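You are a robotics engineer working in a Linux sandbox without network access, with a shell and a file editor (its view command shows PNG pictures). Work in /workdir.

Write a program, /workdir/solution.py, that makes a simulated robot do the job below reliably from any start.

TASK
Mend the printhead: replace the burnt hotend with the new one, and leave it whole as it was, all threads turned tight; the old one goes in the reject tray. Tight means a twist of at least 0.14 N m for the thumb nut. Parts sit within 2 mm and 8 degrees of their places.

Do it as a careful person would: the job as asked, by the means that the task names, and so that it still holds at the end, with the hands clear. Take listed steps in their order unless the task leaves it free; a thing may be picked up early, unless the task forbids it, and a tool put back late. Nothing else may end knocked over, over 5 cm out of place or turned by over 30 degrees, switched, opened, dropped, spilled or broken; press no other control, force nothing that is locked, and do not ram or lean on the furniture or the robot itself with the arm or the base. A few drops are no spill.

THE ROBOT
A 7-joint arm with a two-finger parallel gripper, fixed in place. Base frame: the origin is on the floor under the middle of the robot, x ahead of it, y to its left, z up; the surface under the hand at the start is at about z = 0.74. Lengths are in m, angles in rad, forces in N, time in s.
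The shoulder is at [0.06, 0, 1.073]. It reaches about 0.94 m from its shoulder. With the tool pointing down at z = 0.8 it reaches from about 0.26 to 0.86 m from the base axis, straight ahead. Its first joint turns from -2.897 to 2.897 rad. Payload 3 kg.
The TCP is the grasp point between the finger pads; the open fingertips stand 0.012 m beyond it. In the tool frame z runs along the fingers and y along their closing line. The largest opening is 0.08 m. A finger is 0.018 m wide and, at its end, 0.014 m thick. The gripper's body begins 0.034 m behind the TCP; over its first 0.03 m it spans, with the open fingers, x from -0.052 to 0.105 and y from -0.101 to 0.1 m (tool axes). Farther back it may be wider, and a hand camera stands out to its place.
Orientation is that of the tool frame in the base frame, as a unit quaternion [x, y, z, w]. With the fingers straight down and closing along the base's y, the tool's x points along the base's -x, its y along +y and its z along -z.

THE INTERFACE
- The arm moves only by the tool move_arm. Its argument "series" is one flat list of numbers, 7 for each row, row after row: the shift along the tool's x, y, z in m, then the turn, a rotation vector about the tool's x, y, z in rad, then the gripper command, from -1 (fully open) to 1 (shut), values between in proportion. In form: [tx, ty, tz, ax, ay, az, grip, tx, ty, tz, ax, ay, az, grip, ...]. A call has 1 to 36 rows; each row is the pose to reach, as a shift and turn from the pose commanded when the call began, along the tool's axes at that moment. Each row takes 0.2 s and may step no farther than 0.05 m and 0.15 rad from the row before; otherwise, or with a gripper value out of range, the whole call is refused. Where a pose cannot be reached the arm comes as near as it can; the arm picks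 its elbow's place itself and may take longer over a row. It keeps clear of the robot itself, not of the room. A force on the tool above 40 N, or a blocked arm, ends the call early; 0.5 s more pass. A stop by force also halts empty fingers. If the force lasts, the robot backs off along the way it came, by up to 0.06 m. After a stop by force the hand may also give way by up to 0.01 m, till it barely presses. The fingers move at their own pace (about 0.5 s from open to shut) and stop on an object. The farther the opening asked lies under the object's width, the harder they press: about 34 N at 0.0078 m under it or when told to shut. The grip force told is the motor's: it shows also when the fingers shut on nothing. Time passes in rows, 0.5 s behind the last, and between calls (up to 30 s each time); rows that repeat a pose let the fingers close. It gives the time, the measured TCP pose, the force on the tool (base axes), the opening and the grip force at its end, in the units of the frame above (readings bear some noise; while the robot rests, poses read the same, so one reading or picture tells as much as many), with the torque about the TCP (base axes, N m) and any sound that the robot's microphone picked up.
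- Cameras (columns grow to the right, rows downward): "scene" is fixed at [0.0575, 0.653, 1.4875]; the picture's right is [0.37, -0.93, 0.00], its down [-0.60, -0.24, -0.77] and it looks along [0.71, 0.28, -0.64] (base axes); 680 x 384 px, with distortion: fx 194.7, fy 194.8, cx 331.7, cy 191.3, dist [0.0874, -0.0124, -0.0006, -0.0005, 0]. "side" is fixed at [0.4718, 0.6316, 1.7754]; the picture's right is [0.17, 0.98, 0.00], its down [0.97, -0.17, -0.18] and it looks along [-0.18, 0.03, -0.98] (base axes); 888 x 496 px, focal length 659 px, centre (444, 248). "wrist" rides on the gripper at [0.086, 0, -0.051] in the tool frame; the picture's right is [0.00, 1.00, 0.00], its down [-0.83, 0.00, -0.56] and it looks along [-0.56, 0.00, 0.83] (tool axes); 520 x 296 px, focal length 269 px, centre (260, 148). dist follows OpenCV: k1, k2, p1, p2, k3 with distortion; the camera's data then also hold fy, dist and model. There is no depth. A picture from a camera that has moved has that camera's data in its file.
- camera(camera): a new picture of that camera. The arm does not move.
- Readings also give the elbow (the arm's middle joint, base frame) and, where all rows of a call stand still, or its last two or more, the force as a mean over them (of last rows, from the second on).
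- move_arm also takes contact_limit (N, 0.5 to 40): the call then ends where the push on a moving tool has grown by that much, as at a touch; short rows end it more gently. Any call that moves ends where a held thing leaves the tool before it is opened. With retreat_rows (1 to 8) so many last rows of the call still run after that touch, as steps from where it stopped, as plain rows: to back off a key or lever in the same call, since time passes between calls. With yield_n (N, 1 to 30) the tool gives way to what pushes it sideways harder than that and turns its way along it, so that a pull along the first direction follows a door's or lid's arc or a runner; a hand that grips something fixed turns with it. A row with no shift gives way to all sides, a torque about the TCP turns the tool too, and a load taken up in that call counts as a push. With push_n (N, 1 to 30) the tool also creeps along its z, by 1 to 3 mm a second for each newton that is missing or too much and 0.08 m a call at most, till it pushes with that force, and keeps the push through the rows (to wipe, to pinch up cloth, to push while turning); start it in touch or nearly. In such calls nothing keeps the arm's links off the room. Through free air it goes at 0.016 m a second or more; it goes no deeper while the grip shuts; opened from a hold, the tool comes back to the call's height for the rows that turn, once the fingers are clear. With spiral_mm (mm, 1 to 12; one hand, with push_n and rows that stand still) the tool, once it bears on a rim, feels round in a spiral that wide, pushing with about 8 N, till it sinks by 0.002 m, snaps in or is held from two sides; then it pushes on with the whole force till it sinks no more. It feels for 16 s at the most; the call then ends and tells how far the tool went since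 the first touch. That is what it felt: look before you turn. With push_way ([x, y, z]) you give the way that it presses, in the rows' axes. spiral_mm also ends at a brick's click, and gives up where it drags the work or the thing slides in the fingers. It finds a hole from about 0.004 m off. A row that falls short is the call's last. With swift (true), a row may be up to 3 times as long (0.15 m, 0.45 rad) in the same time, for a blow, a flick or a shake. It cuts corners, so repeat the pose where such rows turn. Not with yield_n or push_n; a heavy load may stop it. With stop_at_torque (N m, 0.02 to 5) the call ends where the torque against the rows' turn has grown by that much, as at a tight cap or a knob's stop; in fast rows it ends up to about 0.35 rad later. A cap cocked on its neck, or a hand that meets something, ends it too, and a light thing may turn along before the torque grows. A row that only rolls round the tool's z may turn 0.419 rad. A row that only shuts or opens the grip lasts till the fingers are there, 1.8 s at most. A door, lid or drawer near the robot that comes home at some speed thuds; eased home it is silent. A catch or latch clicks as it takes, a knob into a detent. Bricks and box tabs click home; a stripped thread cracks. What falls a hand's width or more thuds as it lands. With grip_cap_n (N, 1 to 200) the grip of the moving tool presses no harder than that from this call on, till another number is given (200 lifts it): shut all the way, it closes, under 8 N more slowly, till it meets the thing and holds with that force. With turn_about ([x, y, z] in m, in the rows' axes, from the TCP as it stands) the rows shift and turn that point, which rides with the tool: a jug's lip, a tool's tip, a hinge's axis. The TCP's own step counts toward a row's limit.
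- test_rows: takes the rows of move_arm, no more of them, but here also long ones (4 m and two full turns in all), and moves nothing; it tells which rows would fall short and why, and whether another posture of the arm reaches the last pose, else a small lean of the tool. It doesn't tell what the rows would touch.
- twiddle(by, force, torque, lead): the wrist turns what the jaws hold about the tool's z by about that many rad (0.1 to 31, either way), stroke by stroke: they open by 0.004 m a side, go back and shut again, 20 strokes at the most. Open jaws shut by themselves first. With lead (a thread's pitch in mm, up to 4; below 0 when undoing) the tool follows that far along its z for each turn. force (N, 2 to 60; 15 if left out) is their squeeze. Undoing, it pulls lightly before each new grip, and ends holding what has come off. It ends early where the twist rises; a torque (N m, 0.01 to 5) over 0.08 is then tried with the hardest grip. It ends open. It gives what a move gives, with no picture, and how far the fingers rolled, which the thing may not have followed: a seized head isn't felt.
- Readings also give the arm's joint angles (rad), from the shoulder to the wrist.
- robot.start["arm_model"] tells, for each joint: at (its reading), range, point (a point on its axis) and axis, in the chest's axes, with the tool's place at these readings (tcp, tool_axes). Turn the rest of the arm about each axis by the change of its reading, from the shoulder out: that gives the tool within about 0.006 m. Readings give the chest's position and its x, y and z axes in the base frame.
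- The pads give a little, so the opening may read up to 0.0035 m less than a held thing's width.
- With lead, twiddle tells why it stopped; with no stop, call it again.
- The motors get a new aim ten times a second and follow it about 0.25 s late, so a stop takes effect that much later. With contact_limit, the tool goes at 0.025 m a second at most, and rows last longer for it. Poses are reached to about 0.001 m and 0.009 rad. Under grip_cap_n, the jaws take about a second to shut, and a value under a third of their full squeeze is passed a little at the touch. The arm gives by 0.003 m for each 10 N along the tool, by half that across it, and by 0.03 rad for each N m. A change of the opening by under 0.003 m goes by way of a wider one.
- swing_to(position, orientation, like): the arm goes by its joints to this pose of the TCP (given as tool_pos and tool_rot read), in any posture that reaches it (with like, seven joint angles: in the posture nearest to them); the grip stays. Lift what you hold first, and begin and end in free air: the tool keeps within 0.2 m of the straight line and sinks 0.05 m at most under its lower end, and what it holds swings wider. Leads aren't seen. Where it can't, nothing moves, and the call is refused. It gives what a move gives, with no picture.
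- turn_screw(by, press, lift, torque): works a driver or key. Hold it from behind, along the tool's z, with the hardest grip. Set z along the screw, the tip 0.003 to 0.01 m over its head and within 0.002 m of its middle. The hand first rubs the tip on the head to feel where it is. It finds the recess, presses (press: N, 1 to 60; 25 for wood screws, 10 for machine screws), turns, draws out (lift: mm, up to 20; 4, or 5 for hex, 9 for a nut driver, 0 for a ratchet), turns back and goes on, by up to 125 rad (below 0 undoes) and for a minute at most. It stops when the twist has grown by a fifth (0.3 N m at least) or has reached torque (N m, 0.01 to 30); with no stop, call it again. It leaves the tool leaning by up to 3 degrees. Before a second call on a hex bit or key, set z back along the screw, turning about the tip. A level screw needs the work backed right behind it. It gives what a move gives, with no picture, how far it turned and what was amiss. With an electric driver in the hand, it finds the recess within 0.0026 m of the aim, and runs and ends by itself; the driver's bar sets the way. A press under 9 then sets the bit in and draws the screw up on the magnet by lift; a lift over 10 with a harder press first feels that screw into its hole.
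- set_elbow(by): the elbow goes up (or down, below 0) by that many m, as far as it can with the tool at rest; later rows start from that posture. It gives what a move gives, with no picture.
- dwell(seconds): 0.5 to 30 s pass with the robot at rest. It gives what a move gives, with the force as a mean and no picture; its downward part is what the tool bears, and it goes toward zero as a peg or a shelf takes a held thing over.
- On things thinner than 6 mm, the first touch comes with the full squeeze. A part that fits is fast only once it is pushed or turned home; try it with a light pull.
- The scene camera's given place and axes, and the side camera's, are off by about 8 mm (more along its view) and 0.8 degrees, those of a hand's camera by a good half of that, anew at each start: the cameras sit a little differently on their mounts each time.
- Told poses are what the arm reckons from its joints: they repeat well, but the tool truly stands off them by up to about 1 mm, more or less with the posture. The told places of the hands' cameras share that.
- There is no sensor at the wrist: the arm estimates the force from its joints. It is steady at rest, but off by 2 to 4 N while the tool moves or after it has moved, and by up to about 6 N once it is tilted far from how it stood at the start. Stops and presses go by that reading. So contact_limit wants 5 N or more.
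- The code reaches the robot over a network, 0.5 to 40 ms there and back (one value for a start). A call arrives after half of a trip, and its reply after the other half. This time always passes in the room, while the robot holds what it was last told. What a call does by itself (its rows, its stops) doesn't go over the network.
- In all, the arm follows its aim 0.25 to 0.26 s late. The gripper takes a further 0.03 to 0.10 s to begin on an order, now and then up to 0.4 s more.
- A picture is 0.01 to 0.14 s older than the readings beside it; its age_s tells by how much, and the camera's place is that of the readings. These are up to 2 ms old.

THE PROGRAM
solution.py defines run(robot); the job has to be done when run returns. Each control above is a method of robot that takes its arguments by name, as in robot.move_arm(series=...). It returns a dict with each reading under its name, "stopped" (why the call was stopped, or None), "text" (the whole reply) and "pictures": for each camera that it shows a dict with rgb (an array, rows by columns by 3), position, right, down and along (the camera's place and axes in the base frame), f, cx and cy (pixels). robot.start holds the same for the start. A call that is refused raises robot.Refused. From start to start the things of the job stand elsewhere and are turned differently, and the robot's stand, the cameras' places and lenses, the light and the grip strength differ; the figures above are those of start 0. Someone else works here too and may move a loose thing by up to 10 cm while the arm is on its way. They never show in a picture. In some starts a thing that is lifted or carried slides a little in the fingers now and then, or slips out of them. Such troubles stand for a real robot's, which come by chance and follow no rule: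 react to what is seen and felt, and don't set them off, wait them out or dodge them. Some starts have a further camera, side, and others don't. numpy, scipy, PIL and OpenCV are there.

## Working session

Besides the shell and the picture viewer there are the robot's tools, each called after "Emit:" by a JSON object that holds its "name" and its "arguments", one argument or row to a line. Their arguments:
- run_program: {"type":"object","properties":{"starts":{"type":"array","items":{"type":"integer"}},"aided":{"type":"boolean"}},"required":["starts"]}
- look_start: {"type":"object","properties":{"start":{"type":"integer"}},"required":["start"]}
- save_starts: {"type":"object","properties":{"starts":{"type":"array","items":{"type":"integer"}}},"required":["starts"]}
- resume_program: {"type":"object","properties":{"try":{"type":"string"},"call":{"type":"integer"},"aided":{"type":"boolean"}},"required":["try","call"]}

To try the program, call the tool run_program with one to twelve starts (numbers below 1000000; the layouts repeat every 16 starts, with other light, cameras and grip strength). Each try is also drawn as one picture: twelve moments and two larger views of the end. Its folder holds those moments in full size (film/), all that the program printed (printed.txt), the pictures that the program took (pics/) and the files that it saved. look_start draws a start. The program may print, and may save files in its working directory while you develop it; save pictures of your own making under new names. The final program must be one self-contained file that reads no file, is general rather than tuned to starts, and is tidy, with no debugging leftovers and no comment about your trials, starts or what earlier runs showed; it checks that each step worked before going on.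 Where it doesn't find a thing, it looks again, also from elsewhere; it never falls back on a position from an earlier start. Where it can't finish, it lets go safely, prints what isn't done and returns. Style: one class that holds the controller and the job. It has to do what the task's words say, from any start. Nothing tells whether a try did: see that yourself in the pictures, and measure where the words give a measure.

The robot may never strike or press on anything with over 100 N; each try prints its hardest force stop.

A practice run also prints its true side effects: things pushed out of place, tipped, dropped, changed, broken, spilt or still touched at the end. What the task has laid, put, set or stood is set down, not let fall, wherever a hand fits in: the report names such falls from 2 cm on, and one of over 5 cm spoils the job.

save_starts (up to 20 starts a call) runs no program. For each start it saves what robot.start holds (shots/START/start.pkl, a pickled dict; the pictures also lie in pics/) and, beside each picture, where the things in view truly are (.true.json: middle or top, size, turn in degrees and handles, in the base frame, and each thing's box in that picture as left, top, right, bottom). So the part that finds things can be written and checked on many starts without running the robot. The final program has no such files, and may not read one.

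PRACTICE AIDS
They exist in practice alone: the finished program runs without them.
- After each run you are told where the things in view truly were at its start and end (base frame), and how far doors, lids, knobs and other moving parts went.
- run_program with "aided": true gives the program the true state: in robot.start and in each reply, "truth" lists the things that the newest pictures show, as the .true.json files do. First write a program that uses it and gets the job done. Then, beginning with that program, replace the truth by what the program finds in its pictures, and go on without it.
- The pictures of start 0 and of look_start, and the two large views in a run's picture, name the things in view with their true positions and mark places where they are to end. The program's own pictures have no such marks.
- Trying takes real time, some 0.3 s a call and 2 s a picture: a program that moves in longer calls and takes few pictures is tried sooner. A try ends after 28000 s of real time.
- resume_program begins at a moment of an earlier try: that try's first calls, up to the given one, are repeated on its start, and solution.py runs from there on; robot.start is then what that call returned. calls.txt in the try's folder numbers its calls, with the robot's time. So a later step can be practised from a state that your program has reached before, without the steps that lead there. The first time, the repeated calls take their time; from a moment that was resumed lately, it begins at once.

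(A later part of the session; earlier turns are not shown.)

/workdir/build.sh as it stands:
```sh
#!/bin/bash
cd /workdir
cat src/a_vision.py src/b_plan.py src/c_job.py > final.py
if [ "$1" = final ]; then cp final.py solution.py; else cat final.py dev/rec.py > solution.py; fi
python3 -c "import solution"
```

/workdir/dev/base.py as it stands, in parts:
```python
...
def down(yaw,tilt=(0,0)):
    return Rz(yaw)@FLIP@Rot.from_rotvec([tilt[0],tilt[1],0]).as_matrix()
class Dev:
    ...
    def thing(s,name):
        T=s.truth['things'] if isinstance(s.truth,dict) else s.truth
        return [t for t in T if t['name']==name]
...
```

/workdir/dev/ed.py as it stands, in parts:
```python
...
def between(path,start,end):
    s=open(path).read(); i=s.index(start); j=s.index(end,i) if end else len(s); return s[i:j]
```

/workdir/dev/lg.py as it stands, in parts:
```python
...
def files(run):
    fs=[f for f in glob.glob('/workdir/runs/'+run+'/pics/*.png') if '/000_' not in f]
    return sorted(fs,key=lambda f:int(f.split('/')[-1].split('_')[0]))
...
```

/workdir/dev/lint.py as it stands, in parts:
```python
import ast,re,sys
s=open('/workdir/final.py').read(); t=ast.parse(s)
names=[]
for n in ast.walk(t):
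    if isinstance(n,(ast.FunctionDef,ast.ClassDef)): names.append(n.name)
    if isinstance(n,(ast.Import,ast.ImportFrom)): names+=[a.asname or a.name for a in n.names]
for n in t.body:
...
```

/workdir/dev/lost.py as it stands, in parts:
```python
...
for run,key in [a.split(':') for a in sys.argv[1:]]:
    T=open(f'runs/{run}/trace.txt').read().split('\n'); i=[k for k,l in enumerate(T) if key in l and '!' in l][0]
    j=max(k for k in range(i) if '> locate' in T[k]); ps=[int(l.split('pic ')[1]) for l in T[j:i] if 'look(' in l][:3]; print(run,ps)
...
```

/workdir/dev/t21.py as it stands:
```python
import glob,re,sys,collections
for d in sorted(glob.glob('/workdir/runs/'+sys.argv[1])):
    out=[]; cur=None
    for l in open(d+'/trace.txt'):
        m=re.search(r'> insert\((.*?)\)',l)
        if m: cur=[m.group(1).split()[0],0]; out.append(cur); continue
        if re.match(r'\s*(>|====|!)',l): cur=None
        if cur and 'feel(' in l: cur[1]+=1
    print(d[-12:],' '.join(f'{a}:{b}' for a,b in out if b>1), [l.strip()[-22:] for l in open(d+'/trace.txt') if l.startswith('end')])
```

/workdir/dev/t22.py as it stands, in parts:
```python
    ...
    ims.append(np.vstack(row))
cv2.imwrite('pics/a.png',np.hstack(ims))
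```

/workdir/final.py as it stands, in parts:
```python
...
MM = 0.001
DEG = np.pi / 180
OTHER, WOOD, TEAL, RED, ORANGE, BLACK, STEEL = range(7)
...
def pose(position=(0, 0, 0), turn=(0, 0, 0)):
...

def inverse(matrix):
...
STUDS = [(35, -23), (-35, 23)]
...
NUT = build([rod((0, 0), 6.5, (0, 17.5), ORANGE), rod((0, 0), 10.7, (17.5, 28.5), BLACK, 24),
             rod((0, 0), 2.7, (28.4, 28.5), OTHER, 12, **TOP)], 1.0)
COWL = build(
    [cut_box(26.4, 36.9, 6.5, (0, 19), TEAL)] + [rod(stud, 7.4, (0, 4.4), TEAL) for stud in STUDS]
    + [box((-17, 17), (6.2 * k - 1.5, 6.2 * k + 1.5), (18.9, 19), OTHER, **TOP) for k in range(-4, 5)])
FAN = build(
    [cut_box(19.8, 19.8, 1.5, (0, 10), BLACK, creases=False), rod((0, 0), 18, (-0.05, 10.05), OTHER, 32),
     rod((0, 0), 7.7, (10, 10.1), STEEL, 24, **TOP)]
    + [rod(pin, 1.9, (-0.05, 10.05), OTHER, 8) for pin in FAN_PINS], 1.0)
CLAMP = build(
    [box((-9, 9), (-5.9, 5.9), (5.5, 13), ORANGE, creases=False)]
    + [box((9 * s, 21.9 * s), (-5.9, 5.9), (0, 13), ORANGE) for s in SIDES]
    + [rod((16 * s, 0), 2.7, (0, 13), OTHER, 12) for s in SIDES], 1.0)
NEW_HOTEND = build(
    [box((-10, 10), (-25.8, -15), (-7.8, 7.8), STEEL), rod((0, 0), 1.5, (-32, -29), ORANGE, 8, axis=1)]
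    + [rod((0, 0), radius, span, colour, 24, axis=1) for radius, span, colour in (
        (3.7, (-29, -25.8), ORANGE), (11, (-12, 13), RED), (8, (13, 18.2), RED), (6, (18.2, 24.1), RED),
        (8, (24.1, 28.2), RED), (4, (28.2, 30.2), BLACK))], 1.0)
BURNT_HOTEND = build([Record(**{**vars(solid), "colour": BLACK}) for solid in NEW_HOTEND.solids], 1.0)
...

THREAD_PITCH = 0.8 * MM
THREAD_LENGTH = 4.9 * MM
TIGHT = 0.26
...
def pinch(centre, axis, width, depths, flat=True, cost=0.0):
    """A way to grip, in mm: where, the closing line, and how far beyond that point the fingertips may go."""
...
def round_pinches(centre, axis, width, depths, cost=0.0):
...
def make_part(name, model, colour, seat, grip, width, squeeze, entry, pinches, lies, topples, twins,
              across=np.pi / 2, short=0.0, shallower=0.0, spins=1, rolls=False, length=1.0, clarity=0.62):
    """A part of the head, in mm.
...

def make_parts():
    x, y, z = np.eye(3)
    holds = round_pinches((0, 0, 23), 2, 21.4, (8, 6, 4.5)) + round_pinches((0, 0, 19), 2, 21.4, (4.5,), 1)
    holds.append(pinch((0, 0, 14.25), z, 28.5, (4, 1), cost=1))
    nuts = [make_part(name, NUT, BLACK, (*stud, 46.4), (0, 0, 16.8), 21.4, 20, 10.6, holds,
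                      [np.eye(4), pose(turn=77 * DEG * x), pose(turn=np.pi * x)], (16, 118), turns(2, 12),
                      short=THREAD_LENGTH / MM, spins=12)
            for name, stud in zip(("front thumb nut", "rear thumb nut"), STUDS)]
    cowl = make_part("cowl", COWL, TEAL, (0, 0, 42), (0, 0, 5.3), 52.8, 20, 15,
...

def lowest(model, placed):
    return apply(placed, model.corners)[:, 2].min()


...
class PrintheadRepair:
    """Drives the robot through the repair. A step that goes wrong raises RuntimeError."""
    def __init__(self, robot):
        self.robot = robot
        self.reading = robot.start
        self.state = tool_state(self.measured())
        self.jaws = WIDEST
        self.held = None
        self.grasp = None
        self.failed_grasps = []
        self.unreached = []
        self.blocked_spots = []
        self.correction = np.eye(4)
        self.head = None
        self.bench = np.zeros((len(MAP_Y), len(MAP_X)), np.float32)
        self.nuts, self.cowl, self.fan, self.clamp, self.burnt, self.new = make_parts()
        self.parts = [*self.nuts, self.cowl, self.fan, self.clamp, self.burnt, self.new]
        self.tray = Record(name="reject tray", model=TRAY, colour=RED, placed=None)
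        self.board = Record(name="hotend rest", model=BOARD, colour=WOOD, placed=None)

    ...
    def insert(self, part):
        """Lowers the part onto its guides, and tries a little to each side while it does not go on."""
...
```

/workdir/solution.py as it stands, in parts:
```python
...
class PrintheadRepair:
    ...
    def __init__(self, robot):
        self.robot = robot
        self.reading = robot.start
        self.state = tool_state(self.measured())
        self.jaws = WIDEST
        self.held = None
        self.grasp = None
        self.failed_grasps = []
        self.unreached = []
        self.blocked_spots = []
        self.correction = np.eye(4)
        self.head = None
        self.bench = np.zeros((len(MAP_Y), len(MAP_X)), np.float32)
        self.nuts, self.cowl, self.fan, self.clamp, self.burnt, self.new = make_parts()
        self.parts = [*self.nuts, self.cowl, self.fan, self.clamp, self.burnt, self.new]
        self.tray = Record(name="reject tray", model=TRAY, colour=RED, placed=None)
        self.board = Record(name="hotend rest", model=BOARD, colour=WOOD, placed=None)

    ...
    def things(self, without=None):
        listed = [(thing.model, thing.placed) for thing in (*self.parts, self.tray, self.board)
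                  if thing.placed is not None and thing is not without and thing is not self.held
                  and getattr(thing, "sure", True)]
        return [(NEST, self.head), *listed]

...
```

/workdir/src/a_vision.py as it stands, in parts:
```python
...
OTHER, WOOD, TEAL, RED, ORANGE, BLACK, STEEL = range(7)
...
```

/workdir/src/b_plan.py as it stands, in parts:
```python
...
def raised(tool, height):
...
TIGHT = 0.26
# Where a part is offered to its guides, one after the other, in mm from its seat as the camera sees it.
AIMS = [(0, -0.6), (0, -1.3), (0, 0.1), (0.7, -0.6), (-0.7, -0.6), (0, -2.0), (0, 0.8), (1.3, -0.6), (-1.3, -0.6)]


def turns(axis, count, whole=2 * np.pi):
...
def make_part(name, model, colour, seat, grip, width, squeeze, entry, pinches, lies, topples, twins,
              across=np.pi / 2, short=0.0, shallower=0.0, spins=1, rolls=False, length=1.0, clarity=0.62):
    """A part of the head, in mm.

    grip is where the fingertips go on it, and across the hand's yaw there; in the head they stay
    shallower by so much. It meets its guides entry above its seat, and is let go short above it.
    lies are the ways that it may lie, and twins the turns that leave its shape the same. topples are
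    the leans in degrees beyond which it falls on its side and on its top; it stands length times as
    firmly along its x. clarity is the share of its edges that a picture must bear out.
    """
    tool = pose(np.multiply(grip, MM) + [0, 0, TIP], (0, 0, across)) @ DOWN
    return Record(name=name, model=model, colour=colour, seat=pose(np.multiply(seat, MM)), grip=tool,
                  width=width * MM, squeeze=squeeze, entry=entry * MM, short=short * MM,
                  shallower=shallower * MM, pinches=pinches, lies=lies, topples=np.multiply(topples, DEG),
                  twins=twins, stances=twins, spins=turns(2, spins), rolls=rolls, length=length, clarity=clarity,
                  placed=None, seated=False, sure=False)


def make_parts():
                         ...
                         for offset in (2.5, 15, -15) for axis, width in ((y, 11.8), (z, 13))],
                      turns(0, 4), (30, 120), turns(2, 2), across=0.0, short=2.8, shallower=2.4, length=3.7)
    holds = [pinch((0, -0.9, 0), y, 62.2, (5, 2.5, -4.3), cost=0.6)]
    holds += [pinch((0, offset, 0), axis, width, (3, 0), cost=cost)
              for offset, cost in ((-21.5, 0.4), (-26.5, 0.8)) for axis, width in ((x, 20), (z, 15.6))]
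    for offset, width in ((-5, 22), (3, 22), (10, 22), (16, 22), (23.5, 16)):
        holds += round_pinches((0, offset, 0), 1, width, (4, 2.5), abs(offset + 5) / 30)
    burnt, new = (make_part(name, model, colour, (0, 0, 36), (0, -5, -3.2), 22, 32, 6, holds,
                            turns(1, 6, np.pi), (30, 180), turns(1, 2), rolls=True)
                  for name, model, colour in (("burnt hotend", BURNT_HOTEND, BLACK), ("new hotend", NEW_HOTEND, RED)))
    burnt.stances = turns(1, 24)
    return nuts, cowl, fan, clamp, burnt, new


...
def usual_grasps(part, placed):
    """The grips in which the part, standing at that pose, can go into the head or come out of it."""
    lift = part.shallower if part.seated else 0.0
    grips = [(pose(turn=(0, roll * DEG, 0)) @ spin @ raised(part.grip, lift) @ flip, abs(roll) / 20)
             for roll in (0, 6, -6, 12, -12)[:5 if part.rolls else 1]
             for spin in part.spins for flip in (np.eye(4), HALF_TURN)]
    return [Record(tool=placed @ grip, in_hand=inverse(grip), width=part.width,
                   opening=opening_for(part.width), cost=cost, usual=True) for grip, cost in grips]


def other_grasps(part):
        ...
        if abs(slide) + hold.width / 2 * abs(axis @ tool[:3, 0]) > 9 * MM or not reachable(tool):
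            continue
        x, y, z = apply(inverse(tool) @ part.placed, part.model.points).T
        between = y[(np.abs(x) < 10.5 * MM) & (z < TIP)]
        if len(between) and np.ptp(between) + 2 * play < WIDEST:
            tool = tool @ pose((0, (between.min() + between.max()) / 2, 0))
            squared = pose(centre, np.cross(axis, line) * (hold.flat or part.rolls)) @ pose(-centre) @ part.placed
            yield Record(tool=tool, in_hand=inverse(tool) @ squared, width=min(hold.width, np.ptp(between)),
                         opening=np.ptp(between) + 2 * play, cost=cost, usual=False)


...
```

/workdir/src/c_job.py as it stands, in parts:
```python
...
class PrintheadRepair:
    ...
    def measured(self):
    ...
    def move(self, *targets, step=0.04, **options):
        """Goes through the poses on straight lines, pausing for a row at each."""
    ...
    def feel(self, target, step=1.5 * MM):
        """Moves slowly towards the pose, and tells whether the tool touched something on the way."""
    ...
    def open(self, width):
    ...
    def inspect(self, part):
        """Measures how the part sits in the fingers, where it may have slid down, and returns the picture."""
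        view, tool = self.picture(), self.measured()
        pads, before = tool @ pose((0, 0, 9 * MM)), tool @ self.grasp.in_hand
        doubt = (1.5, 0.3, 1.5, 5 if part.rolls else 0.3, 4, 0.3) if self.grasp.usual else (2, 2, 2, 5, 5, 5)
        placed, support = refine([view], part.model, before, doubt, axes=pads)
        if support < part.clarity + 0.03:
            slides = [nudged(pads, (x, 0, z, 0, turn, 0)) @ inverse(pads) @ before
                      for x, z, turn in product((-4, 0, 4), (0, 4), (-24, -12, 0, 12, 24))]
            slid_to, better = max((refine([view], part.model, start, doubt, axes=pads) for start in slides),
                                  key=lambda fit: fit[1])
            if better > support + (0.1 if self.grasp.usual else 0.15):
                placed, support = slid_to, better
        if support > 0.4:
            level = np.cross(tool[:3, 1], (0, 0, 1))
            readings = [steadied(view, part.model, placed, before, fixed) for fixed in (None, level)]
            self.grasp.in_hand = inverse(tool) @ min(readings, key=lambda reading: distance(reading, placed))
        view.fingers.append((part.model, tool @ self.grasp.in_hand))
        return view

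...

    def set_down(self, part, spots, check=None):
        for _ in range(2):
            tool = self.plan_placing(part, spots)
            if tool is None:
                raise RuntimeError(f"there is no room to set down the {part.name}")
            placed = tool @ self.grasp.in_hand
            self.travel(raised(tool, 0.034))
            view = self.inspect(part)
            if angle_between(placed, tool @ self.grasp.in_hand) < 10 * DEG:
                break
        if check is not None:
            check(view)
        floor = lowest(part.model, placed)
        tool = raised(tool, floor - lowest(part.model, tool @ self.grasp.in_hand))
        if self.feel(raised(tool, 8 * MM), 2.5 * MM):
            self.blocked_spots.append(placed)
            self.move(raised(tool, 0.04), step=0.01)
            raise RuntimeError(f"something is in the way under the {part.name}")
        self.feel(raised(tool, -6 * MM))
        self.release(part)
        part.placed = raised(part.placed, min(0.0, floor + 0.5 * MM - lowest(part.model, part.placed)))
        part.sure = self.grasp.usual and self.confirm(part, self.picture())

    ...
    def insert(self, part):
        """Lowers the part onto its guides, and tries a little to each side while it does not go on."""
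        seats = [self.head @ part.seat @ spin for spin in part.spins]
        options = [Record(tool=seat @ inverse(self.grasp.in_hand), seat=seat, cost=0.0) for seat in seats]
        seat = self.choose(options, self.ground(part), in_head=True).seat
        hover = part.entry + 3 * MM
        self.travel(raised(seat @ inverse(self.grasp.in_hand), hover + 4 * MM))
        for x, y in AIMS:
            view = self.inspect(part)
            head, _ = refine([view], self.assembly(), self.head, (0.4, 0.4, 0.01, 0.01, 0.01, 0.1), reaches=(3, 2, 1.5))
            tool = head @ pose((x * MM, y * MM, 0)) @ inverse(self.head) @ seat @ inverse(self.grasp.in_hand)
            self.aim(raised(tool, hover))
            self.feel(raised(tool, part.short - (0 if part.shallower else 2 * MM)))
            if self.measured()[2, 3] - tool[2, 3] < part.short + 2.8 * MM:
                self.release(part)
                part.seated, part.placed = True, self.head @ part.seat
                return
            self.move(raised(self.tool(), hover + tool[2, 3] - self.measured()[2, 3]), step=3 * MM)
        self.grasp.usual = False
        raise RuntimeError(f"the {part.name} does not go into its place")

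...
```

```bash
cd /workdir && python3 dev/t21.py "028*" | cut -c1-60; awk '/==== take off the rear/,/==== take off the cowl/' runs/028_start134/trace.txt | cut -c1-170 | grep -v "look(\|best_fit\|agreement\|refine\|shut(" | sed -n 8,50p; echo; awk '/==== fit the new/,/==== fit the clamp/' runs/028_start131/trace.txt | cut -c1-150 | grep -v "look(\|best_fit\|agreement\|refine\|aim(" | sed -n 12,75p; grep -B6 -A3 INJECTED runs/028_start140/trace.txt | cut -c1-150
```

```text
028_start128  [' corr [-8.4 -0.7 -8. ]']
028_start129 new:3 ['  ] corr [1.4 4.1 0.8]']
028_start131 new:9 [' corr [-0.9  1.9 11.7]']
028_start132 new:7 [' corr [-1.4 -1.6 -2.7]']
028_start133 new:7 [' corr [ 0.6 -4.1 -0.4]']
028_start134 new:3 fan:2 [' corr [-2.1  2.4 -0.4]']
028_start136  [' corr [-0.4 -4.3 -8.9]']
028_start137  [' corr [ 0.1  0.6 -8. ]']
028_start138 new:3 ['  ] corr [4.9 2.  0.1]']
028_start139  ['  ] corr [1.4 5.2 5.8]']
028_start140  [' corr [-1.7 -0.2 -5.8]']
028_start142  [' corr [-0.4  3.7  4.6]']
      stroke_range(tool([-35.0, 23.0, 75.9] yaw 90.0 lean 0.0)) = (-1.585, 3.265)
      feel(tool([-35.0, 23.0, 77.9] yaw -0.7 lean 0.0), 0.0025) = False err [0.34, -0.43, 0.5] 0.21 F [-0.1, 0.0, 0.3]
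      aim(tool([-35.0, 23.0, 75.9] yaw -0.7 lean 0.0), 0.0004) = None err [0.44, -0.03, -0.1] 0.37 F [0.1, 0.4, -0.7]
      feel(tool([-35.0, 23.0, 85.2] yaw -82.8 lean 0.0)) = False err [0.04, -0.13, -0.72] 0.36 F [0.7, 0.6, -1.8]
    inspect(rear thumb nut) = . in_hand [0.26, 0.07, 29.0] [1.1, -0.0, 90.0] pic 18
  > set_down(rear thumb nut, [120]) call 165
    plan_placing(rear thumb nut, [120]) = tool([150.1, -10.0, 29.1] yaw 90.0 lean 0.0)
INJECTED DROP rear thumb nut row 3 of 23
  ! set_down: the held thing left the tool
> take_off(rear thumb nut) call 167
  > set_down(rear thumb nut, [120]) call 167
    plan_placing(rear thumb nut, [120]) = tool([150.1, -10.0, 29.1] yaw 90.0 lean 0.0)
    inspect(rear thumb nut) = . in_hand [0.26, 0.07, 29.0] [1.1, -0.0, 90.0] pic 19
    feel(tool([150.1, -10.0, 37.1] yaw 90.0 lean 0.0), 0.0025) = True err [0.32, -0.44, 1.58] 0.24 F [1.3, 1.0, 0.7]
  ! set_down: something is in the way under the rear thumb nut
> take_off(rear thumb nut) call 171
  > set_down(rear thumb nut, [120]) call 171
    plan_placing(rear thumb nut, [120]) = tool([135.1, -115.0, 29.1] yaw 90.0 lean 0.0)
    inspect(rear thumb nut) = . in_hand [0.26, 0.07, 29.0] [1.1, -0.0, 90.0] pic 20
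    feel(tool([135.1, -115.0, 37.1] yaw 90.0 lean 0.0), 0.0025) = True err [-0.02, -0.26, 1.48] 0.26 F [-0.6, -0.2, 1.3]
  ! set_down: something is in the way under the rear thumb nut
> take_off(rear thumb nut) call 175
  > set_down(rear thumb nut, [120]) call 175
    plan_placing(rear thumb nut, [120]) = tool([105.1, -175.0, 29.1] yaw 90.0 lean 0.0)
    inspect(rear thumb nut) = . in_hand [0.26, 0.07, 29.0] [1.1, -0.0, 90.0] pic 21
    feel(tool([105.1, -175.0, 37.1] yaw 90.0 lean 0.0), 0.0025) = True err [-0.22, 1.09, 1.68] 0.26 F [-0.1, 1.2, 0.2]
  ! set_down: something is in the way under the rear thumb nut
> take_off(rear thumb nut) call 179
  > set_down(rear thumb nut, [120]) call 179
    plan_placing(rear thumb nut, [120]) = tool([-89.9, -190.0, 29.1] yaw 90.0 lean 0.0)
    inspect(rear thumb nut) = . in_hand [0.26, 0.07, 29.0] [1.1, -0.0, 90.0] pic 22
    feel(tool([-89.9, -190.0, 37.1] yaw 90.0 lean 0.0), 0.0025) = True err [0.3, 0.58, 1.58] 0.12 F [-0.2, 0.0, 1.7]
  ! set_down: something is in the way under the rear thumb nut
> take_off(rear thumb nut) call 183
  > set_down(rear thumb nut, [120]) call 183
    plan_placing(rear thumb nut, [120]) = tool([60.1, -220.0, 29.1] yaw 90.0 lean 0.0)
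    inspect(rear thumb nut) = . in_hand [0.26, 0.07, 29.0] [1.1, -0.0, 90.0] pic 23
    feel(tool([60.1, -220.0, 37.1] yaw 90.0 lean 0.0), 0.0025) = True err [0.05, -0.28, 1.38] 0.15 F [0.8, 0.6, 2.5]
  ! set_down: something is in the way under the rear thumb nut
> take_off(rear thumb nut) call 187
  > set_down(rear thumb nut, [120]) call 187
    plan_placing(rear thumb nut, [120]) = tool([180.1, -70.0, 29.1] yaw 60.0 lean 0.0)
    inspect(rear thumb nut) = . in_hand [2.59, -0.34, 33.62] [-6.3, -0.2, 90.0] pic 24

      inspect(new hotend) = . in_hand [-23.1, -1.79, 13.3] [12.4, -2.3, 93.5] pic 38
    > set_down(new hotend, [120]) call 266
      plan_placing(new hotend, [120]) = tool([-256.7, -79.2, 20.6] yaw 90.0 lean 10.0)
INJECTED DROP new hotend row 2 of 12
    ! set_down: the new hotend slipped out of the fingers
> fit(new hotend) call 268
  > fetch(new hotend) call 268
    > locate(new hotend) call 268
      recognise(., new hotend, [144], [9], <function PrintheadRepair.oddness.<local) = (1.479, pose([-245.0, 7.0, 9.9] zxy [40.3, 0.7, -0.0]))
      > measure(new hotend, [0.3427, 0.7736, 0.7492], .) call 271
        find_pose() = (pose([-254.2, 11.6, 23.6] zxy [163.0, 57.8, 11.1]), 0.2205)
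      recognise(., new hotend, [144], [9], <function PrintheadRepair.oddness.<local) = (1.162, tool([-276.6, 71.6, 11.6] yaw 38.2 lean 29.8))
      > measure(new hotend, [0.3662, 0.8416, 0.751], .) call 277
        find_pose() = (pose([-277.0, 72.3, 10.5] zxy [36.6, 0.4, 13.7]), 0.8731)
      measure() = pose([-277.0, 72.3, 10.5] zxy [36.6, 0.4, 13.7])
    > pick(new hotend) call 281
      plan_grasp(new hotend) = G(tool([-261.8, 49.4, 17.7] yaw -65.3 lean 40.0) w20.0 c2.26 False)
      > take_hold(new hotend, G(tool([-261.8, 49.4, 17.7] yaw -65.3 lean 40.0) w20.0 c2.26 False)) call 281
        confirm(new hotend, .) = True pic 45
        feel(tool([-260.6, 46.2, 22.2] yaw -65.4 lean 40.2), 0.0025) = False err [0.07, -0.48, -0.36] 0.18 F [-0.2, 0.5, -0.9]
        feel(tool([-262.2, 49.7, 17.6] yaw -65.4 lean 40.2)) = False err [-0.5, 0.17, 0.62] 0.18 F [0.9, 0.5, -0.9]
        shut(7) = 0.0198
        shut(32) = 0.0192
      inspect(new hotend) = . in_hand [17.58, 0.23, 25.24] [38.6, -0.9, -89.8] pic 46
    > set_down(new hotend, [120]) call 293
      plan_placing(new hotend, [120]) = tool([-280.0, -84.2, 19.3] yaw -150.0 lean 40.0)
      inspect(new hotend) = . in_hand [17.66, 0.1, 25.32] [38.7, -2.7, -91.1] pic 47
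      feel(tool([-280.0, -84.2, 27.3] yaw -150.0 lean 40.0), 0.0025) = False err [-0.65, -0.5, -0.2] 0.36 F [0.6, 1.9, -0.2]
      feel(tool([-280.0, -84.2, 13.3] yaw -150.0 lean 40.0)) = True err [-1.22, 0.2, 4.6] 0.35 F [1.2, 1.2, -0.1]
    > locate(new hotend) call 300
      recognise(., new hotend, [144], [9], <function PrintheadRepair.oddness.<local) = (1.494, pose([-256.5, -65.5, 9.9] zxy [-61.4, 0.6, 89.0]))
      > measure(new hotend, [0.2825, 0.7317, 0.7493], .) call 302
        find_pose() = (pose([-256.7, -66.1, 10.6] zxy [-61.2, 0.4, -16.7]), 0.8491)
      measure() = pose([-256.7, -66.1, 10.6] zxy [-61.2, 0.4, -16.7])
    > pick(new hotend) call 306
      plan_grasp(new hotend) = G(tool([-261.5, -67.8, 20.1] yaw 28.7 lean 4.7) w22.0 c0.60 True)
      > take_hold(new hotend, G(tool([-261.5, -67.8, 20.1] yaw 28.7 lean 4.7) w22.0 c0.60 True)) call 306
        confirm(new hotend, .) = True pic 51
        feel(tool([-261.5, -67.5, 26.0] yaw 29.1 lean 4.7), 0.0025) = False err [-0.28, 0.66, 0.37] 0.24 F [1.7, 1.4, -0.4]
        feel(tool([-261.2, -67.9, 20.0] yaw 29.1 lean 4.7)) = False err [-0.14, -0.21, -0.15] 0.31 F [-0.1, 0.9, -0.7]
        shut(7) = 0.0211
        shut(32) = 0.0205
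      inspect(new hotend) = . in_hand [-5.51, -0.09, 8.89] [-0.8, -13.1, 90.2] pic 52
  > insert(new hotend) call 320
    inspect(new hotend) = . in_hand [-5.51, -0.38, 8.62] [-1.6, -13.0, 90.2] pic 53
    feel(tool([2.0, -5.6, 42.6] yaw 90.0 lean 13.1)) = True err [0.62, 0.42, 6.97] 0.53 F [-0.3, -0.6, -0.2]
    inspect(new hotend) = . in_hand [-5.58, -0.68, 8.5] [-2.2, -12.8, 90.3] pic 54
    feel(tool([1.7, -6.5, 42.6] yaw 90.0 lean 13.0)) = True err [0.51, 0.79, 7.66] 0.42 F [-0.3, -1.6, 1.1]
    inspect(new hotend) = . in_hand [-5.6, -0.07, 8.93] [-2.4, -12.6, 90.4] pic 55
    feel(tool([2.0, -5.1, 42.9] yaw 90.1 lean 12.9)) = True err [0.38, 0.28, 6.86] 0.23 F [2.4, 1.3, -1.9]
    inspect(new hotend) = . in_hand [-5.58, -0.31, 8.55] [-2.6, -12.7, 90.3] pic 56
    feel(tool([2.6, -5.7, 42.6] yaw 90.0 lean 12.9)) = True err [-0.33, 0.75, 7.76] 0.07 F [0.5, -1.2, 1.5]
    inspect(new hotend) = . in_hand [-5.5, -0.12, 8.67] [-2.7, -12.5, 90.3] pic 57
    feel(tool([1.4, -5.8, 42.7] yaw 90.0 lean 12.8)) = True err [0.53, 0.56, 7.46] 0.52 F [-0.6, -1.5, 0.8]
    inspect(new hotend) = . in_hand [-5.59, 0.02, 8.53] [-2.7, -12.5, 90.3] pic 58
    feel(tool([2.3, -7.2, 42.6] yaw 90.0 lean 12.8)) = True err [-0.25, 0.3, 7.83] 0.37 F [-0.1, -2.0, 1.9]
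    inspect(new hotend) = . in_hand [-5.59, -0.17, 8.54] [-2.8, -12.5, 90.2] pic 59
    feel(tool([2.0, -4.3, 42.6] yaw 89.9 lean 12.8)) = True err [0.24, 0.27, 5.97] 0.34 F [-0.9, -0.3, 0.7]
    inspect(new hotend) = . in_hand [-5.73, -0.16, 11.76] [-3.3, -11.4, 90.3] pic 60
    feel(tool([3.9, -5.4, 45.9] yaw 89.9 lean 11.8)) = True err [-1.59, -0.15, 7.33] 0.36 F [-1.4, 1.6, 1.0]
    inspect(new hotend) = . in_hand [-5.72, -0.25, 11.49] [-3.1, -11.1, 90.1] pic 61
    feel(tool([1.0, -5.6, 45.6] yaw 89.8 lean 11.5)) = True err [0.82, 0.09, 6.38] 0.49 F [1.3, 0.6, 0.0]
  ! insert: the new hotend does not go into its place
> fit(new hotend) call 381
      shut(20) = 0.0208
      shut(20) = 0.0208
      feel(tool([35.0, -23.0, 85.2] yaw -76.0 lean 0.0)) = False err [0.09, -0.84, -0.52] 0.26 F [-0.1, -0.4, -0.3]
    inspect(front thumb nut) = . in_hand [0.2, 0.33, 29.31] [0.8, 0.1, 90.0] pic 14
  > set_down(front thumb nut, [120]) call 95
    plan_placing(front thumb nut, [120]) = tool([0.3, -114.8, 29.4] yaw 120.0 lean 0.0)
INJECTED DROP front thumb nut row 10 of 27
  ! set_down: the front thumb nut slipped out of the fingers
> take_off(front thumb nut) call 97
  > locate(front thumb nut) call 97
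```

```bash
cd /workdir && cat > /tmp/e.py <<'EOF'
from dev.ed import *
sub(B,[('''# Where a part is offered to its guides, one after the other, in mm from its seat as the camera sees it.
AIMS = [(0, -0.6), (0, -1.3), (0, 0.1), (0.7, -0.6), (-0.7, -0.6), (0, -2.0), (0, 0.8), (1.3, -0.6), (-1.3, -0.6)]
''','''# The offsets in mm at which a part is offered to its guides, one after the other.
AIMS = [(0, 0), (0, -0.7), (0, 0.7), (0.7, 0), (-0.7, 0), (0, -1.4), (0, 1.4), (1.3, 0), (-1.3, 0)]
'''),
('''              across=np.pi / 2, short=0.0, shallower=0.0, spins=1, rolls=False, length=1.0, clarity=0.62):''',
'''              across=np.pi / 2, short=0.0, shallower=0.0, forward=0.6, spins=1, rolls=False, length=1.0, clarity=0.62):'''),
('''    shallower by so much. It meets its guides entry above its seat, and is let go short above it.
    lies are the ways that it may lie, and twins the turns that leave its shape the same. topples are
    the leans in degrees beyond which it falls on its side and on its top; it stands length times as
    firmly along its x. clarity is the share of its edges that a picture must bear out.
''','''    shallower by so much. It is aimed forward of its seat, meets its guides entry above it, and is let
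    go short above it. lies are the ways that it may lie, and twins the turns that leave its shape the
    same. topples are the leans in degrees beyond which it falls on its side and on its top; it stands
    length times as firmly along its x. clarity is the share of its edges that a picture must bear out.
'''),
('''entry=entry * MM, short=short * MM,
''','''entry=entry * MM, short=short * MM, forward=forward * MM,
'''),
('''turns(1, 2), rolls=True)''','''turns(1, 2), forward=0.1, rolls=True)'''),
('''cost=cost, usual=True) for grip''','''cost=cost, usual=True, balked=0.0) for grip'''),
('''cost=cost, usual=False)''','''cost=cost, usual=False, balked=0.0)''')])
sub(C,[('''            tool = head @ pose((x * MM, y * MM, 0)) @ inverse(self.head) @ seat @ inverse(self.grasp.in_hand)
''','''            offset = pose((x * MM, y * MM - part.forward, 0))
            tool = head @ offset @ inverse(self.head) @ seat @ inverse(self.grasp.in_hand)
'''),
('product((-4, 0, 4), (0, 4), (-24','product((-4, 0, 4), (0, 4, 8), (-24'),
('''        if self.feel(raised(tool, 8 * MM), 2.5 * MM):
            self.blocked_spots.append(placed)
            self.move(raised(tool, 0.04), step=0.01)
            raise RuntimeError(f"something is in the way under the {part.name}")
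        self.feel(raised(tool, -6 * MM))
''','''        if not self.feel(raised(tool, 8 * MM), 2.5 * MM):
            self.feel(raised(tool, -6 * MM))
        elif abs(self.measured()[2, 3] - self.grasp.balked) > 2 * MM:
            self.grasp.balked = self.measured()[2, 3]
            self.blocked_spots.append(placed)
            self.move(raised(tool, 0.04), step=0.01)
            raise RuntimeError(f"something is in the way under the {part.name}")
'''),
('''    def set_down(self, part, spots, check=None):
''','''    def set_down(self, part, spots, check=None):
        """Lowers the part till it touches. An early touch is trusted only if it comes again at the same height."""
''')])
EOF
python3 /tmp/e.py && ./build.sh && python3 dev/lint.py; python3 dev/t22.py "028*" "[(0, -0.6), (0, -1.3), (0, 0.1), (0.7, -0.6), (-0.7, -0.6), (0, -2.0), (0, 0.8), (1.3, -0.6), (-1.3, -0.6)]" | cut -c1-170; for s in 129 132 133 134 138; do echo $s; awk '/==== fit the new/,/==== fit the clamp/' runs/028_start$s/trace.txt | awk '/> insert/,/> press/' | grep "inspect\|feel" | cut -c5-110 | sed -n '1,2p;$p'; done
```

```text
unused __init__
new 38 first ok 6/12 refine [0.12 0.08] [0.22 0.15] aim [ 0.01 -0.07] [0.43 0.37] feel(fail) [0.06 0.35] feel(ok) [-0.3   0.37] yaws [-90.  90.]
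clamp 11 first ok 11/11 refine [-0.09  0.05] [0.17 0.2 ] aim [ 0.04 -0.01] [0.42 0.3 ] feel(fail) [nan nan] feel(ok) [0.22 0.52] yaws [-180.    0.  180.]
fan 12 first ok 10/11 refine [0.05 0.27] [0.13 0.18] aim [-0.01 -0.05] [0.37 0.29] feel(fail) [0.28 0.3 ] feel(ok) [-0.05  0.42] yaws [90.]
cowl 11 first ok 11/11 refine [0.04 0.23] [0.12 0.14] aim [ 0.07 -0.02] [0.42 0.27] feel(fail) [nan nan] feel(ok) [-0.12  0.35] yaws [90.]
rear 11 first ok 11/11 refine [0.07 0.42] [0.22 0.11] aim [-0.05  0.06] [0.3 0.2] feel(fail) [nan nan] feel(ok) [-0.05  0.2 ] yaws [ 60.  90. 120.]
front 11 first ok 11/11 refine [-0.15  0.52] [0.21 0.23] aim [-0.14 -0.02] [0.31 0.26] feel(fail) [nan nan] feel(ok) [0.21 0.16] yaws [ 90. 120.]
129
inspect(new hotend) = . in_hand [5.7, -0.16, 9.47] [-0.6, 3.6, -90.2] pic 53
feel(tool([-0.9, -6.3, 43.5] yaw -90.2 lean 3.7)) = True err [-0.25, -0.56, 6.39] 0.44 F [0.3, -0.1, 2.4]
feel(tool([-0.9, -5.8, 43.3] yaw -90.4 lean 3.8)) = True err [0.21, 0.24, 2.01] 0.34 F [-0.3, -0.5, 2.5]
132
inspect(new hotend) = . in_hand [-5.83, 0.26, 8.54] [-1.2, -10.3, 90.2] pic 44
feel(tool([2.0, -5.9, 42.5] yaw 90.0 lean 10.4)) = True err [0.03, 0.85, 7.73] 0.15 F [-2.6, -3.3, 0.4]
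feel(tool([1.9, -4.6, 42.7] yaw 90.0 lean 10.2)) = True err [-0.13, 0.38, 3.15] 0.14 F [-2.4, -2.3, 0.0]
133
inspect(new hotend) = . in_hand [-5.79, -0.11, 8.86] [-1.9, -10.1, 90.0] pic 48
feel(tool([1.6, -6.0, 42.9] yaw 89.8 lean 10.2)) = True err [0.55, -0.01, 7.87] 0.54 F [0.8, -0.8, -0.2]
feel(tool([1.9, -4.6, 43.1] yaw 89.5 lean 10.4)) = True err [-0.58, 0.07, 3.39] 0.63 F [0.1, -0.4, -0.7]
134
inspect(new hotend) = . in_hand [5.26, -0.22, 9.48] [-0.4, 3.5, -90.1] pic 46
feel(tool([-0.3, -5.7, 43.5] yaw -90.1 lean 3.5)) = True err [-0.38, 0.35, 6.49] 0.23 F [-0.5, 2.5, -0.4]
feel(tool([-0.5, -5.0, 43.4] yaw -90.0 lean 3.9)) = True err [-0.33, -0.16, 2.63] 0.34 F [-0.2, 1.6, 0.9]
138
inspect(new hotend) = . in_hand [-5.48, -0.05, 9.04] [-1.1, 8.3, 89.8] pic 48
feel(tool([-1.4, -5.7, 43.0] yaw 89.9 lean 8.3)) = True err [-0.01, -0.3, 7.16] 0.53 F [-1.4, -1.0, -1.9]
feel(tool([-1.3, -5.0, 43.1] yaw 90.0 lean 9.5)) = True err [-0.55, 0.82, 4.03] 0.40 F [-2.5, 0.2, -0.5]/workdir/dev/t22.py:23: RuntimeWarning: Mean of empty slice.
  print(c,len(v),'first ok %d/%d'%((ok&(v[:,1]==0)).sum(),(v[:,1]==0).sum()),'refine',v[:,4:6].mean(0).round(2),v[:,4:6].std(0).round(2),'aim',v[:,6:8].mean(0).round(2),v[:,6:8].std(0).round(2),'feel(fail)',v[~ok,8:10].mean(0).round(2),'feel(ok)',v[ok,8:10].mean(0).round(2),'yaws',np.unique((v[:,10]/30).round()*30))
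numpy/_core/_methods.py:136: RuntimeWarning: invalid value encountered in divide
  ret = um.true_divide(
```

```bash
cd /workdir && for s in 112 113 114 115 116 117 118 119 121 122 125 127; do echo -n "$s "; grep -m1 "measure() = [pt]" runs/027_start$s/trace.txt | cut -c1-90; awk '/==== fit the new/,/==== fit the clamp/' runs/027_start$s/trace.txt | grep "plan_grasp" | head -n -1 | cut -c1-120 | sed 's/.*= G/      /'; done
```

```text
112     measure() = pose([-153.0, -51.2, 10.9] zxy [105.0, 0.3, 23.4])
      (tool([-152.1, -50.9, 18.6] yaw 105.0 lean 0.3) w62.2 c0.70 False)
      (tool([134.4, -193.7, 20.4] yaw 90.5 lean 2.8) w22.0 c0.00 True)
113     measure() = pose([-127.5, -131.0, 11.2] zxy [-174.2, 0.5, 18.3])
      (tool([-129.0, -126.1, 20.6] yaw 95.9 lean 6.3) w22.0 c0.60 True)
114     measure() = pose([-115.8, 73.8, 10.8] zxy [56.2, 0.1, -10.2])
      (tool([-122.2, 66.3, 25.3] yaw -123.9 lean 47.0) w54.0 c3.03 False)
      (tool([136.6, -178.8, 20.8] yaw 60.2 lean 6.2) w22.0 c0.00 True)
115     measure() = pose([-244.6, 6.2, 11.6] zxy [40.1, 0.1, -17.2])
      (tool([-230.0, -11.2, 18.3] yaw 130.0 lean 10.0) w20.0 c0.68 False)
      (tool([-227.0, -58.4, 20.3] yaw 90.2 lean 5.9) w22.0 c0.60 True)
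116     measure() = pose([-67.9, -36.4, 12.3] zxy [-9.3, 8.3, -0.6])
      (tool([-72.8, -66.2, 18.2] yaw 80.7 lean 0.6) w20.0 c1.32 False)
      (tool([146.1, -194.0, 20.6] yaw 90.2 lean 6.1) w22.0 c0.60 True)
117     measure() = pose([-169.4, 91.1, 10.7] zxy [-58.8, -0.1, -2.1])
      (tool([-163.6, 84.1, 25.1] yaw -58.9 lean 32.0) w54.0 c2.33 False)
      (tool([-76.9, 103.0, 19.5] yaw -66.7 lean 32.0) w62.2 c1.82 False)
      (tool([4.5, 10.3, 48.2] yaw 176.8 lean 10.0) w59.6 c2.52 False)
      (tool([-198.9, -188.2, 20.1] yaw 136.9 lean 7.7) w22.0 c0.60 True)
118     measure() = pose([-138.5, -106.1, 10.9] zxy [-93.9, 0.2, 1.2])
      (tool([-143.5, -106.0, 20.4] yaw 176.1 lean 1.3) w22.0 c0.00 True)
119     measure() = pose([-34.5, -114.2, 10.3] zxy [-151.5, 2.8, 11.6])
      (tool([-38.0, -109.9, 19.5] yaw 118.7 lean 6.3) w22.0 c0.30 True)
121     measure() = pose([30.2, -112.4, 10.5] zxy [42.2, 0.6, -0.5])
      (tool([33.6, -116.2, 19.9] yaw 132.2 lean 0.8) w22.0 c0.00 True)
122     measure() = pose([-122.8, -131.2, 21.3] zxy [35.5, 0.1, 12.3])
      (tool([-119.8, -135.3, 30.8] yaw 125.5 lean 0.3) w22.0 c0.60 True)
125     measure() = pose([-115.7, -141.8, 21.9] zxy [-176.0, -5.2, 4.4])
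      (tool([-116.7, -137.7, 31.8] yaw 93.8 lean 6.8) w22.0 c0.00 True)
127     measure() = pose([-102.9, -1.2, 11.0] zxy [-78.1, 0.4, 12.3])
      (tool([-107.4, -4.2, 20.3] yaw 12.0 lean 12.3) w22.0 c0.00 True)
```

```bash
cd /workdir && cat > dev/t23.py <<'EOF'
from dev.ds import *
ims=[]
for s in (113,115,118,121):
    run=f'027_start{s}'; T=open(f'runs/{run}/trace.txt').read()
    seg=T[T.index('==== fit the new'):T.index('==== fit the clamp')]
    i=int(re.findall(r'inspect\(new hotend\).* pic (\d+)',seg[:seg.index('> insert')])[-1]); j=int(re.findall(r'confirm\(new hotend.* pic (\d+)',seg)[-1])
    a=cv2.imread(files(run)[i])[140:296,170:350]; b=cv2.imread(files(run)[j])[95:215,200:320]
    a=cv2.resize(a,(360,312),interpolation=cv2.INTER_CUBIC); b=cv2.resize(b,(360,360),interpolation=cv2.INTER_CUBIC)
    im=np.vstack([a,b]); im=(255*(im/255.)**0.7).astype(np.uint8); cv2.putText(im,str(s),(5,20),0,0.7,(0,255,255),2); ims.append(im)
cv2.imwrite('pics/a.png',np.hstack(ims))
EOF
python3 dev/t23.py
```

```text
(no output)
```

View /workdir/pics/a.png

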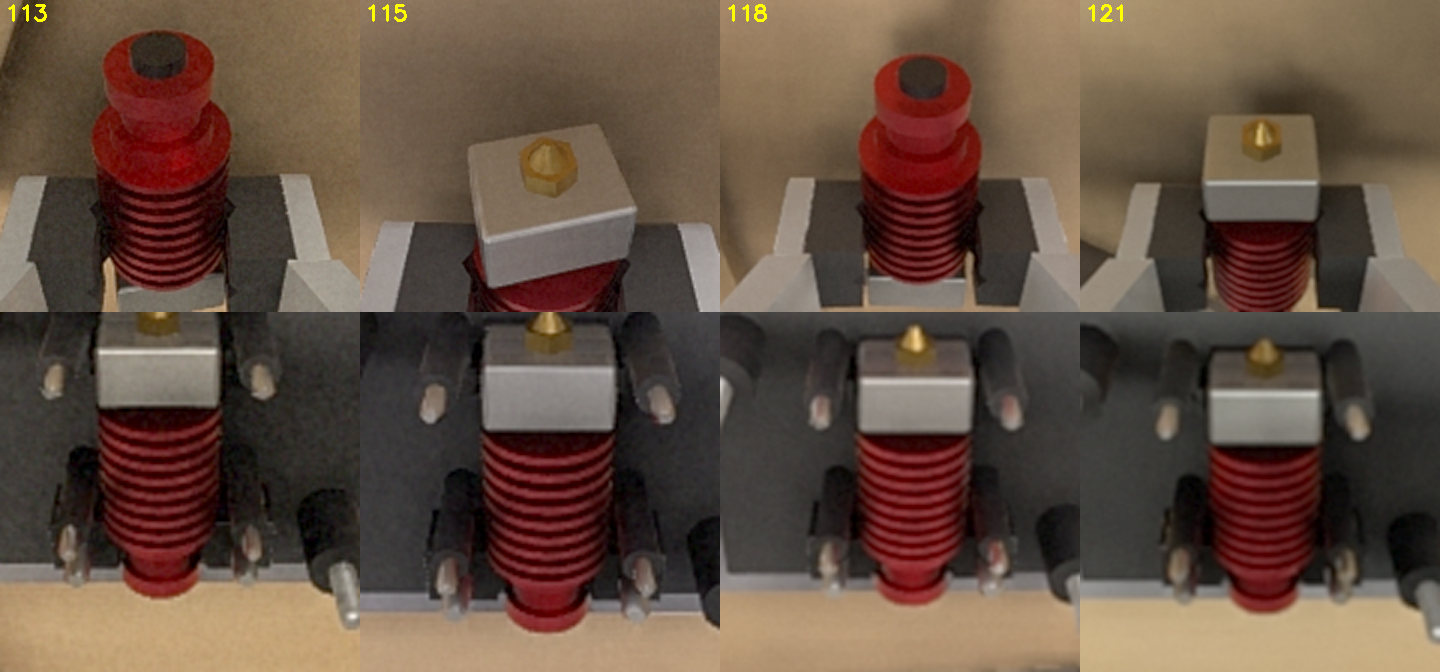

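```bash
cd /workdir && cp final.py /tmp/before.py && cat > /tmp/e.py <<'EOF'
from dev.ed import *
sub(B,[(between(B,'def make_parts():','def lowest('),'''def make_nut(name, stud):
    pinches = round_pinches((0, 0, 23), 2, 21.4, (8, 6, 4.5)) + round_pinches((0, 0, 19), 2, 21.4, (4.5,), 1)
    pinches.append(pinch((0, 0, 14.25), Z, 28.5, (4, 1), cost=1))
    return make_part(name, NUT, BLACK, seat=(*stud, 46.4), grip=(0, 0, 16.8), width=21.4, squeeze=20, entry=10.6,
                     pinches=pinches, lies=[np.eye(4), pose(turn=77 * DEG * X), pose(turn=np.pi * X)],
                     topples=(16, 118), twins=turns(2, 12), short=THREAD_LENGTH / MM, spins=12)


def make_cowl():
    pinches = [pinch((0, offset, 9.5), X, 52.8, (4, 0), cost=abs(offset) / 10) for offset in (0, 5, -5)]
    pinches += [pinch((offset, 0, 9.5), Y, 73.8, (4, 0), cost=1.5) for offset in (0, 11, -11)]
    return make_part("cowl", COWL, TEAL, seat=(0, 0, 42), grip=(0, 0, 5.3), width=52.8, squeeze=20, entry=15,
                     pinches=pinches, lies=turns(0, 2), topples=(55, 95), twins=turns(2, 2), clarity=0.85)


def make_fan():
    pinches = [pinch(5 * Z + offset * np.cross(axis, Z), axis, 39.6, (2.5, 0, -3), cost=abs(offset) / 30)
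               for axis in (X, Y) for offset in (0, 14, -14)]
    pinches.append(pinch((0, 0, 5), Z, 10, (2.5, 0)))
    return make_part("fan", FAN, BLACK, seat=(0, -7, 47.3), grip=(0, 0, 2.5), width=39.6, squeeze=18, entry=6.7,
                     pinches=pinches, lies=turns(0, 4), topples=(65, 101), twins=turns(2, 4))


def make_clamp():
    pinches = [pinch((0, 0, 6.5), X, 43.8, (3, 0, -3))]
    pinches += [pinch((offset, 0, 6.5), axis, width, (3, 0, -3), cost=abs(offset) / 30)
                for offset in (2.5, 15, -15) for axis, width in ((Y, 11.8), (Z, 13))]
    return make_part("clamp", CLAMP, ORANGE, seat=(0, 21, 37), grip=(2.5, 0, 8), width=11.8, squeeze=18, entry=10.4,
                     pinches=pinches, lies=turns(0, 4), topples=(30, 120), twins=turns(2, 2),
                     across=0.0, short=2.8, shallower=2.4, length=3.7)


def make_hotend(name, model, colour):
    pinches = [pinch((0, -0.9, 0), Y, 62.2, (5, 2.5, -4.3), cost=0.6)]
    pinches += [pinch((0, offset, 0), axis, width, (3, 0), cost=cost)
                for offset, cost in ((-21.5, 0.4), (-26.5, 0.8)) for axis, width in ((X, 20), (Z, 15.6))]
    for offset, width in ((-5, 22), (3, 22), (10, 22), (16, 22), (23.5, 16)):
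        pinches += round_pinches((0, offset, 0), 1, width, (4, 2.5), abs(offset + 5) / 30)
    return make_part(name, model, colour, seat=(0, 0, 36), grip=(0, -5, -3.2), width=22, squeeze=32, entry=6,
                     pinches=pinches, lies=turns(1, 6, np.pi), topples=(30, 180), twins=turns(1, 2),
                     forward=0.1, rolls=True)


'''),
('''THREAD_PITCH = 0.8 * MM
''','''X, Y, Z = np.eye(3)
THREAD_PITCH = 0.8 * MM
'''),
('''    length times as firmly along its x. clarity is the share of its edges that a picture must bear out.
''','''    length times as firmly along its x. clarity is the share of its edges that a picture must bear out.
    Its stances are the turns in which it may be set down.
''')])
sub(C,[('''        self.nuts, self.cowl, self.fan, self.clamp, self.burnt, self.new = make_parts()
''','''        self.nuts = [make_nut(f"{side} thumb nut", stud) for side, stud in zip(("front", "rear"), STUDS)]
        self.cowl, self.fan, self.clamp = make_cowl(), make_fan(), make_clamp()
        self.new = make_hotend("new hotend", NEW_HOTEND, RED)
        self.burnt = make_hotend("burnt hotend", BURNT_HOTEND, BLACK)
        self.burnt.stances = turns(1, 24)
''')])
EOF
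python3 /tmp/e.py && ./build.sh final && python3 dev/lint.py; cat > /tmp/cmp.py <<'EOF'
import sys; sys.path.insert(0,'/tmp')
import before, final, numpy as np
R=final.Record
def same(a,b):
    if isinstance(a,R): return vars(a).keys()==vars(b).keys() and all(same(v,vars(b)[k]) for k,v in vars(a).items())
    if isinstance(a,(list,tuple)): return len(a)==len(b) and all(map(same,a,b))
    return np.array_equal(a,b)
rb=R(start=dict(tool_pos=[.4,0,1],tool_rot=[0,1,0,0]))
print(same(before.PrintheadRepair(rb).parts,final.PrintheadRepair(rb).parts))
EOF
python3 /tmp/cmp.py; grep -n -i "trial\|earlier\|debug\|open(\"\|pickle\|truth\|todo\|print(" solution.py; grep -n "^class\|^import\|^from" solution.py; wc solution.py
```

```text
unused __init__
True
339:    def trial(step):
342:    step, support = adjust(lambda step: [(view, model, trial(step), others) for view in views], doubt, reaches)
343:    return trial(step), support
675:# For each round of the search: blur in pixels, poses kept, trials for each, and their spread in degrees and mm.
757:    for blur, kept, trials, turn, shift in ROUNDS:
758:        parents = np.repeat(np.argsort(-scores)[:kept], trials)
760:        steps[::trials] = 0
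764:        best = scores.reshape(kept, trials).argmax(1) + np.arange(kept) * trials
999:        print("Not done: " + "; ".join(left) if left else "The printhead is mended.")
1008:                print(f"Trying to {name}: {trouble}")
6:from itertools import product
7:from types import SimpleNamespace as Record
9:import cv2
10:import numpy as np
11:from scipy import ndimage
12:from scipy.optimize import least_squares
13:from scipy.spatial.transform import Rotation
960:class PrintheadRepair:
 1791 11078 91852 solution.py
```

```bash
cd /workdir && sed -i 's/\btrial(/stepped(/g' src/a_vision.py && sed -i 's/\btrials\b/variants/g' src/b_plan.py && cat > /tmp/e.py <<'EOF'
from dev.ed import *
sub(C,[('colour=RED, placed=None)','colour=RED, placed=None, sure=True)'),('colour=WOOD, placed=None)','colour=WOOD, placed=None, sure=True)'),
('''                  if thing.placed is not None and thing is not without and thing is not self.held
                  and getattr(thing, "sure", True)]''','''                  if thing.sure and thing.placed is not None and thing is not without and thing is not self.held]''')])
EOF
python3 /tmp/e.py && ./build.sh final && python3 dev/lint.py; python3 /tmp/cmp.py; grep -n "stepped\|variants" solution.py | cut -c1-130; tail -5 solution.py; md5sum solution.py
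```

```text
unused __init__
True
339:    def stepped(step):
342:    step, support = adjust(lambda step: [(view, model, stepped(step), others) for view in views], doubt, reaches)
343:    return stepped(step), support
675:# For each round of the search: blur in pixels, poses kept, variants for each, and their spread in degrees and mm.
757:    for blur, kept, variants, turn, shift in ROUNDS:
758:        parents = np.repeat(np.argsort(-scores)[:kept], variants)
760:        steps[::variants] = 0
764:        best = scores.reshape(kept, variants).argmax(1) + np.arange(kept) * variants
            raise RuntimeError(f"the {nut.name} was not felt to be tight")


def run(robot):
    PrintheadRepair(robot).run()
63585553f9e3253a4c0c73c4be8a2f23  solution.py
```

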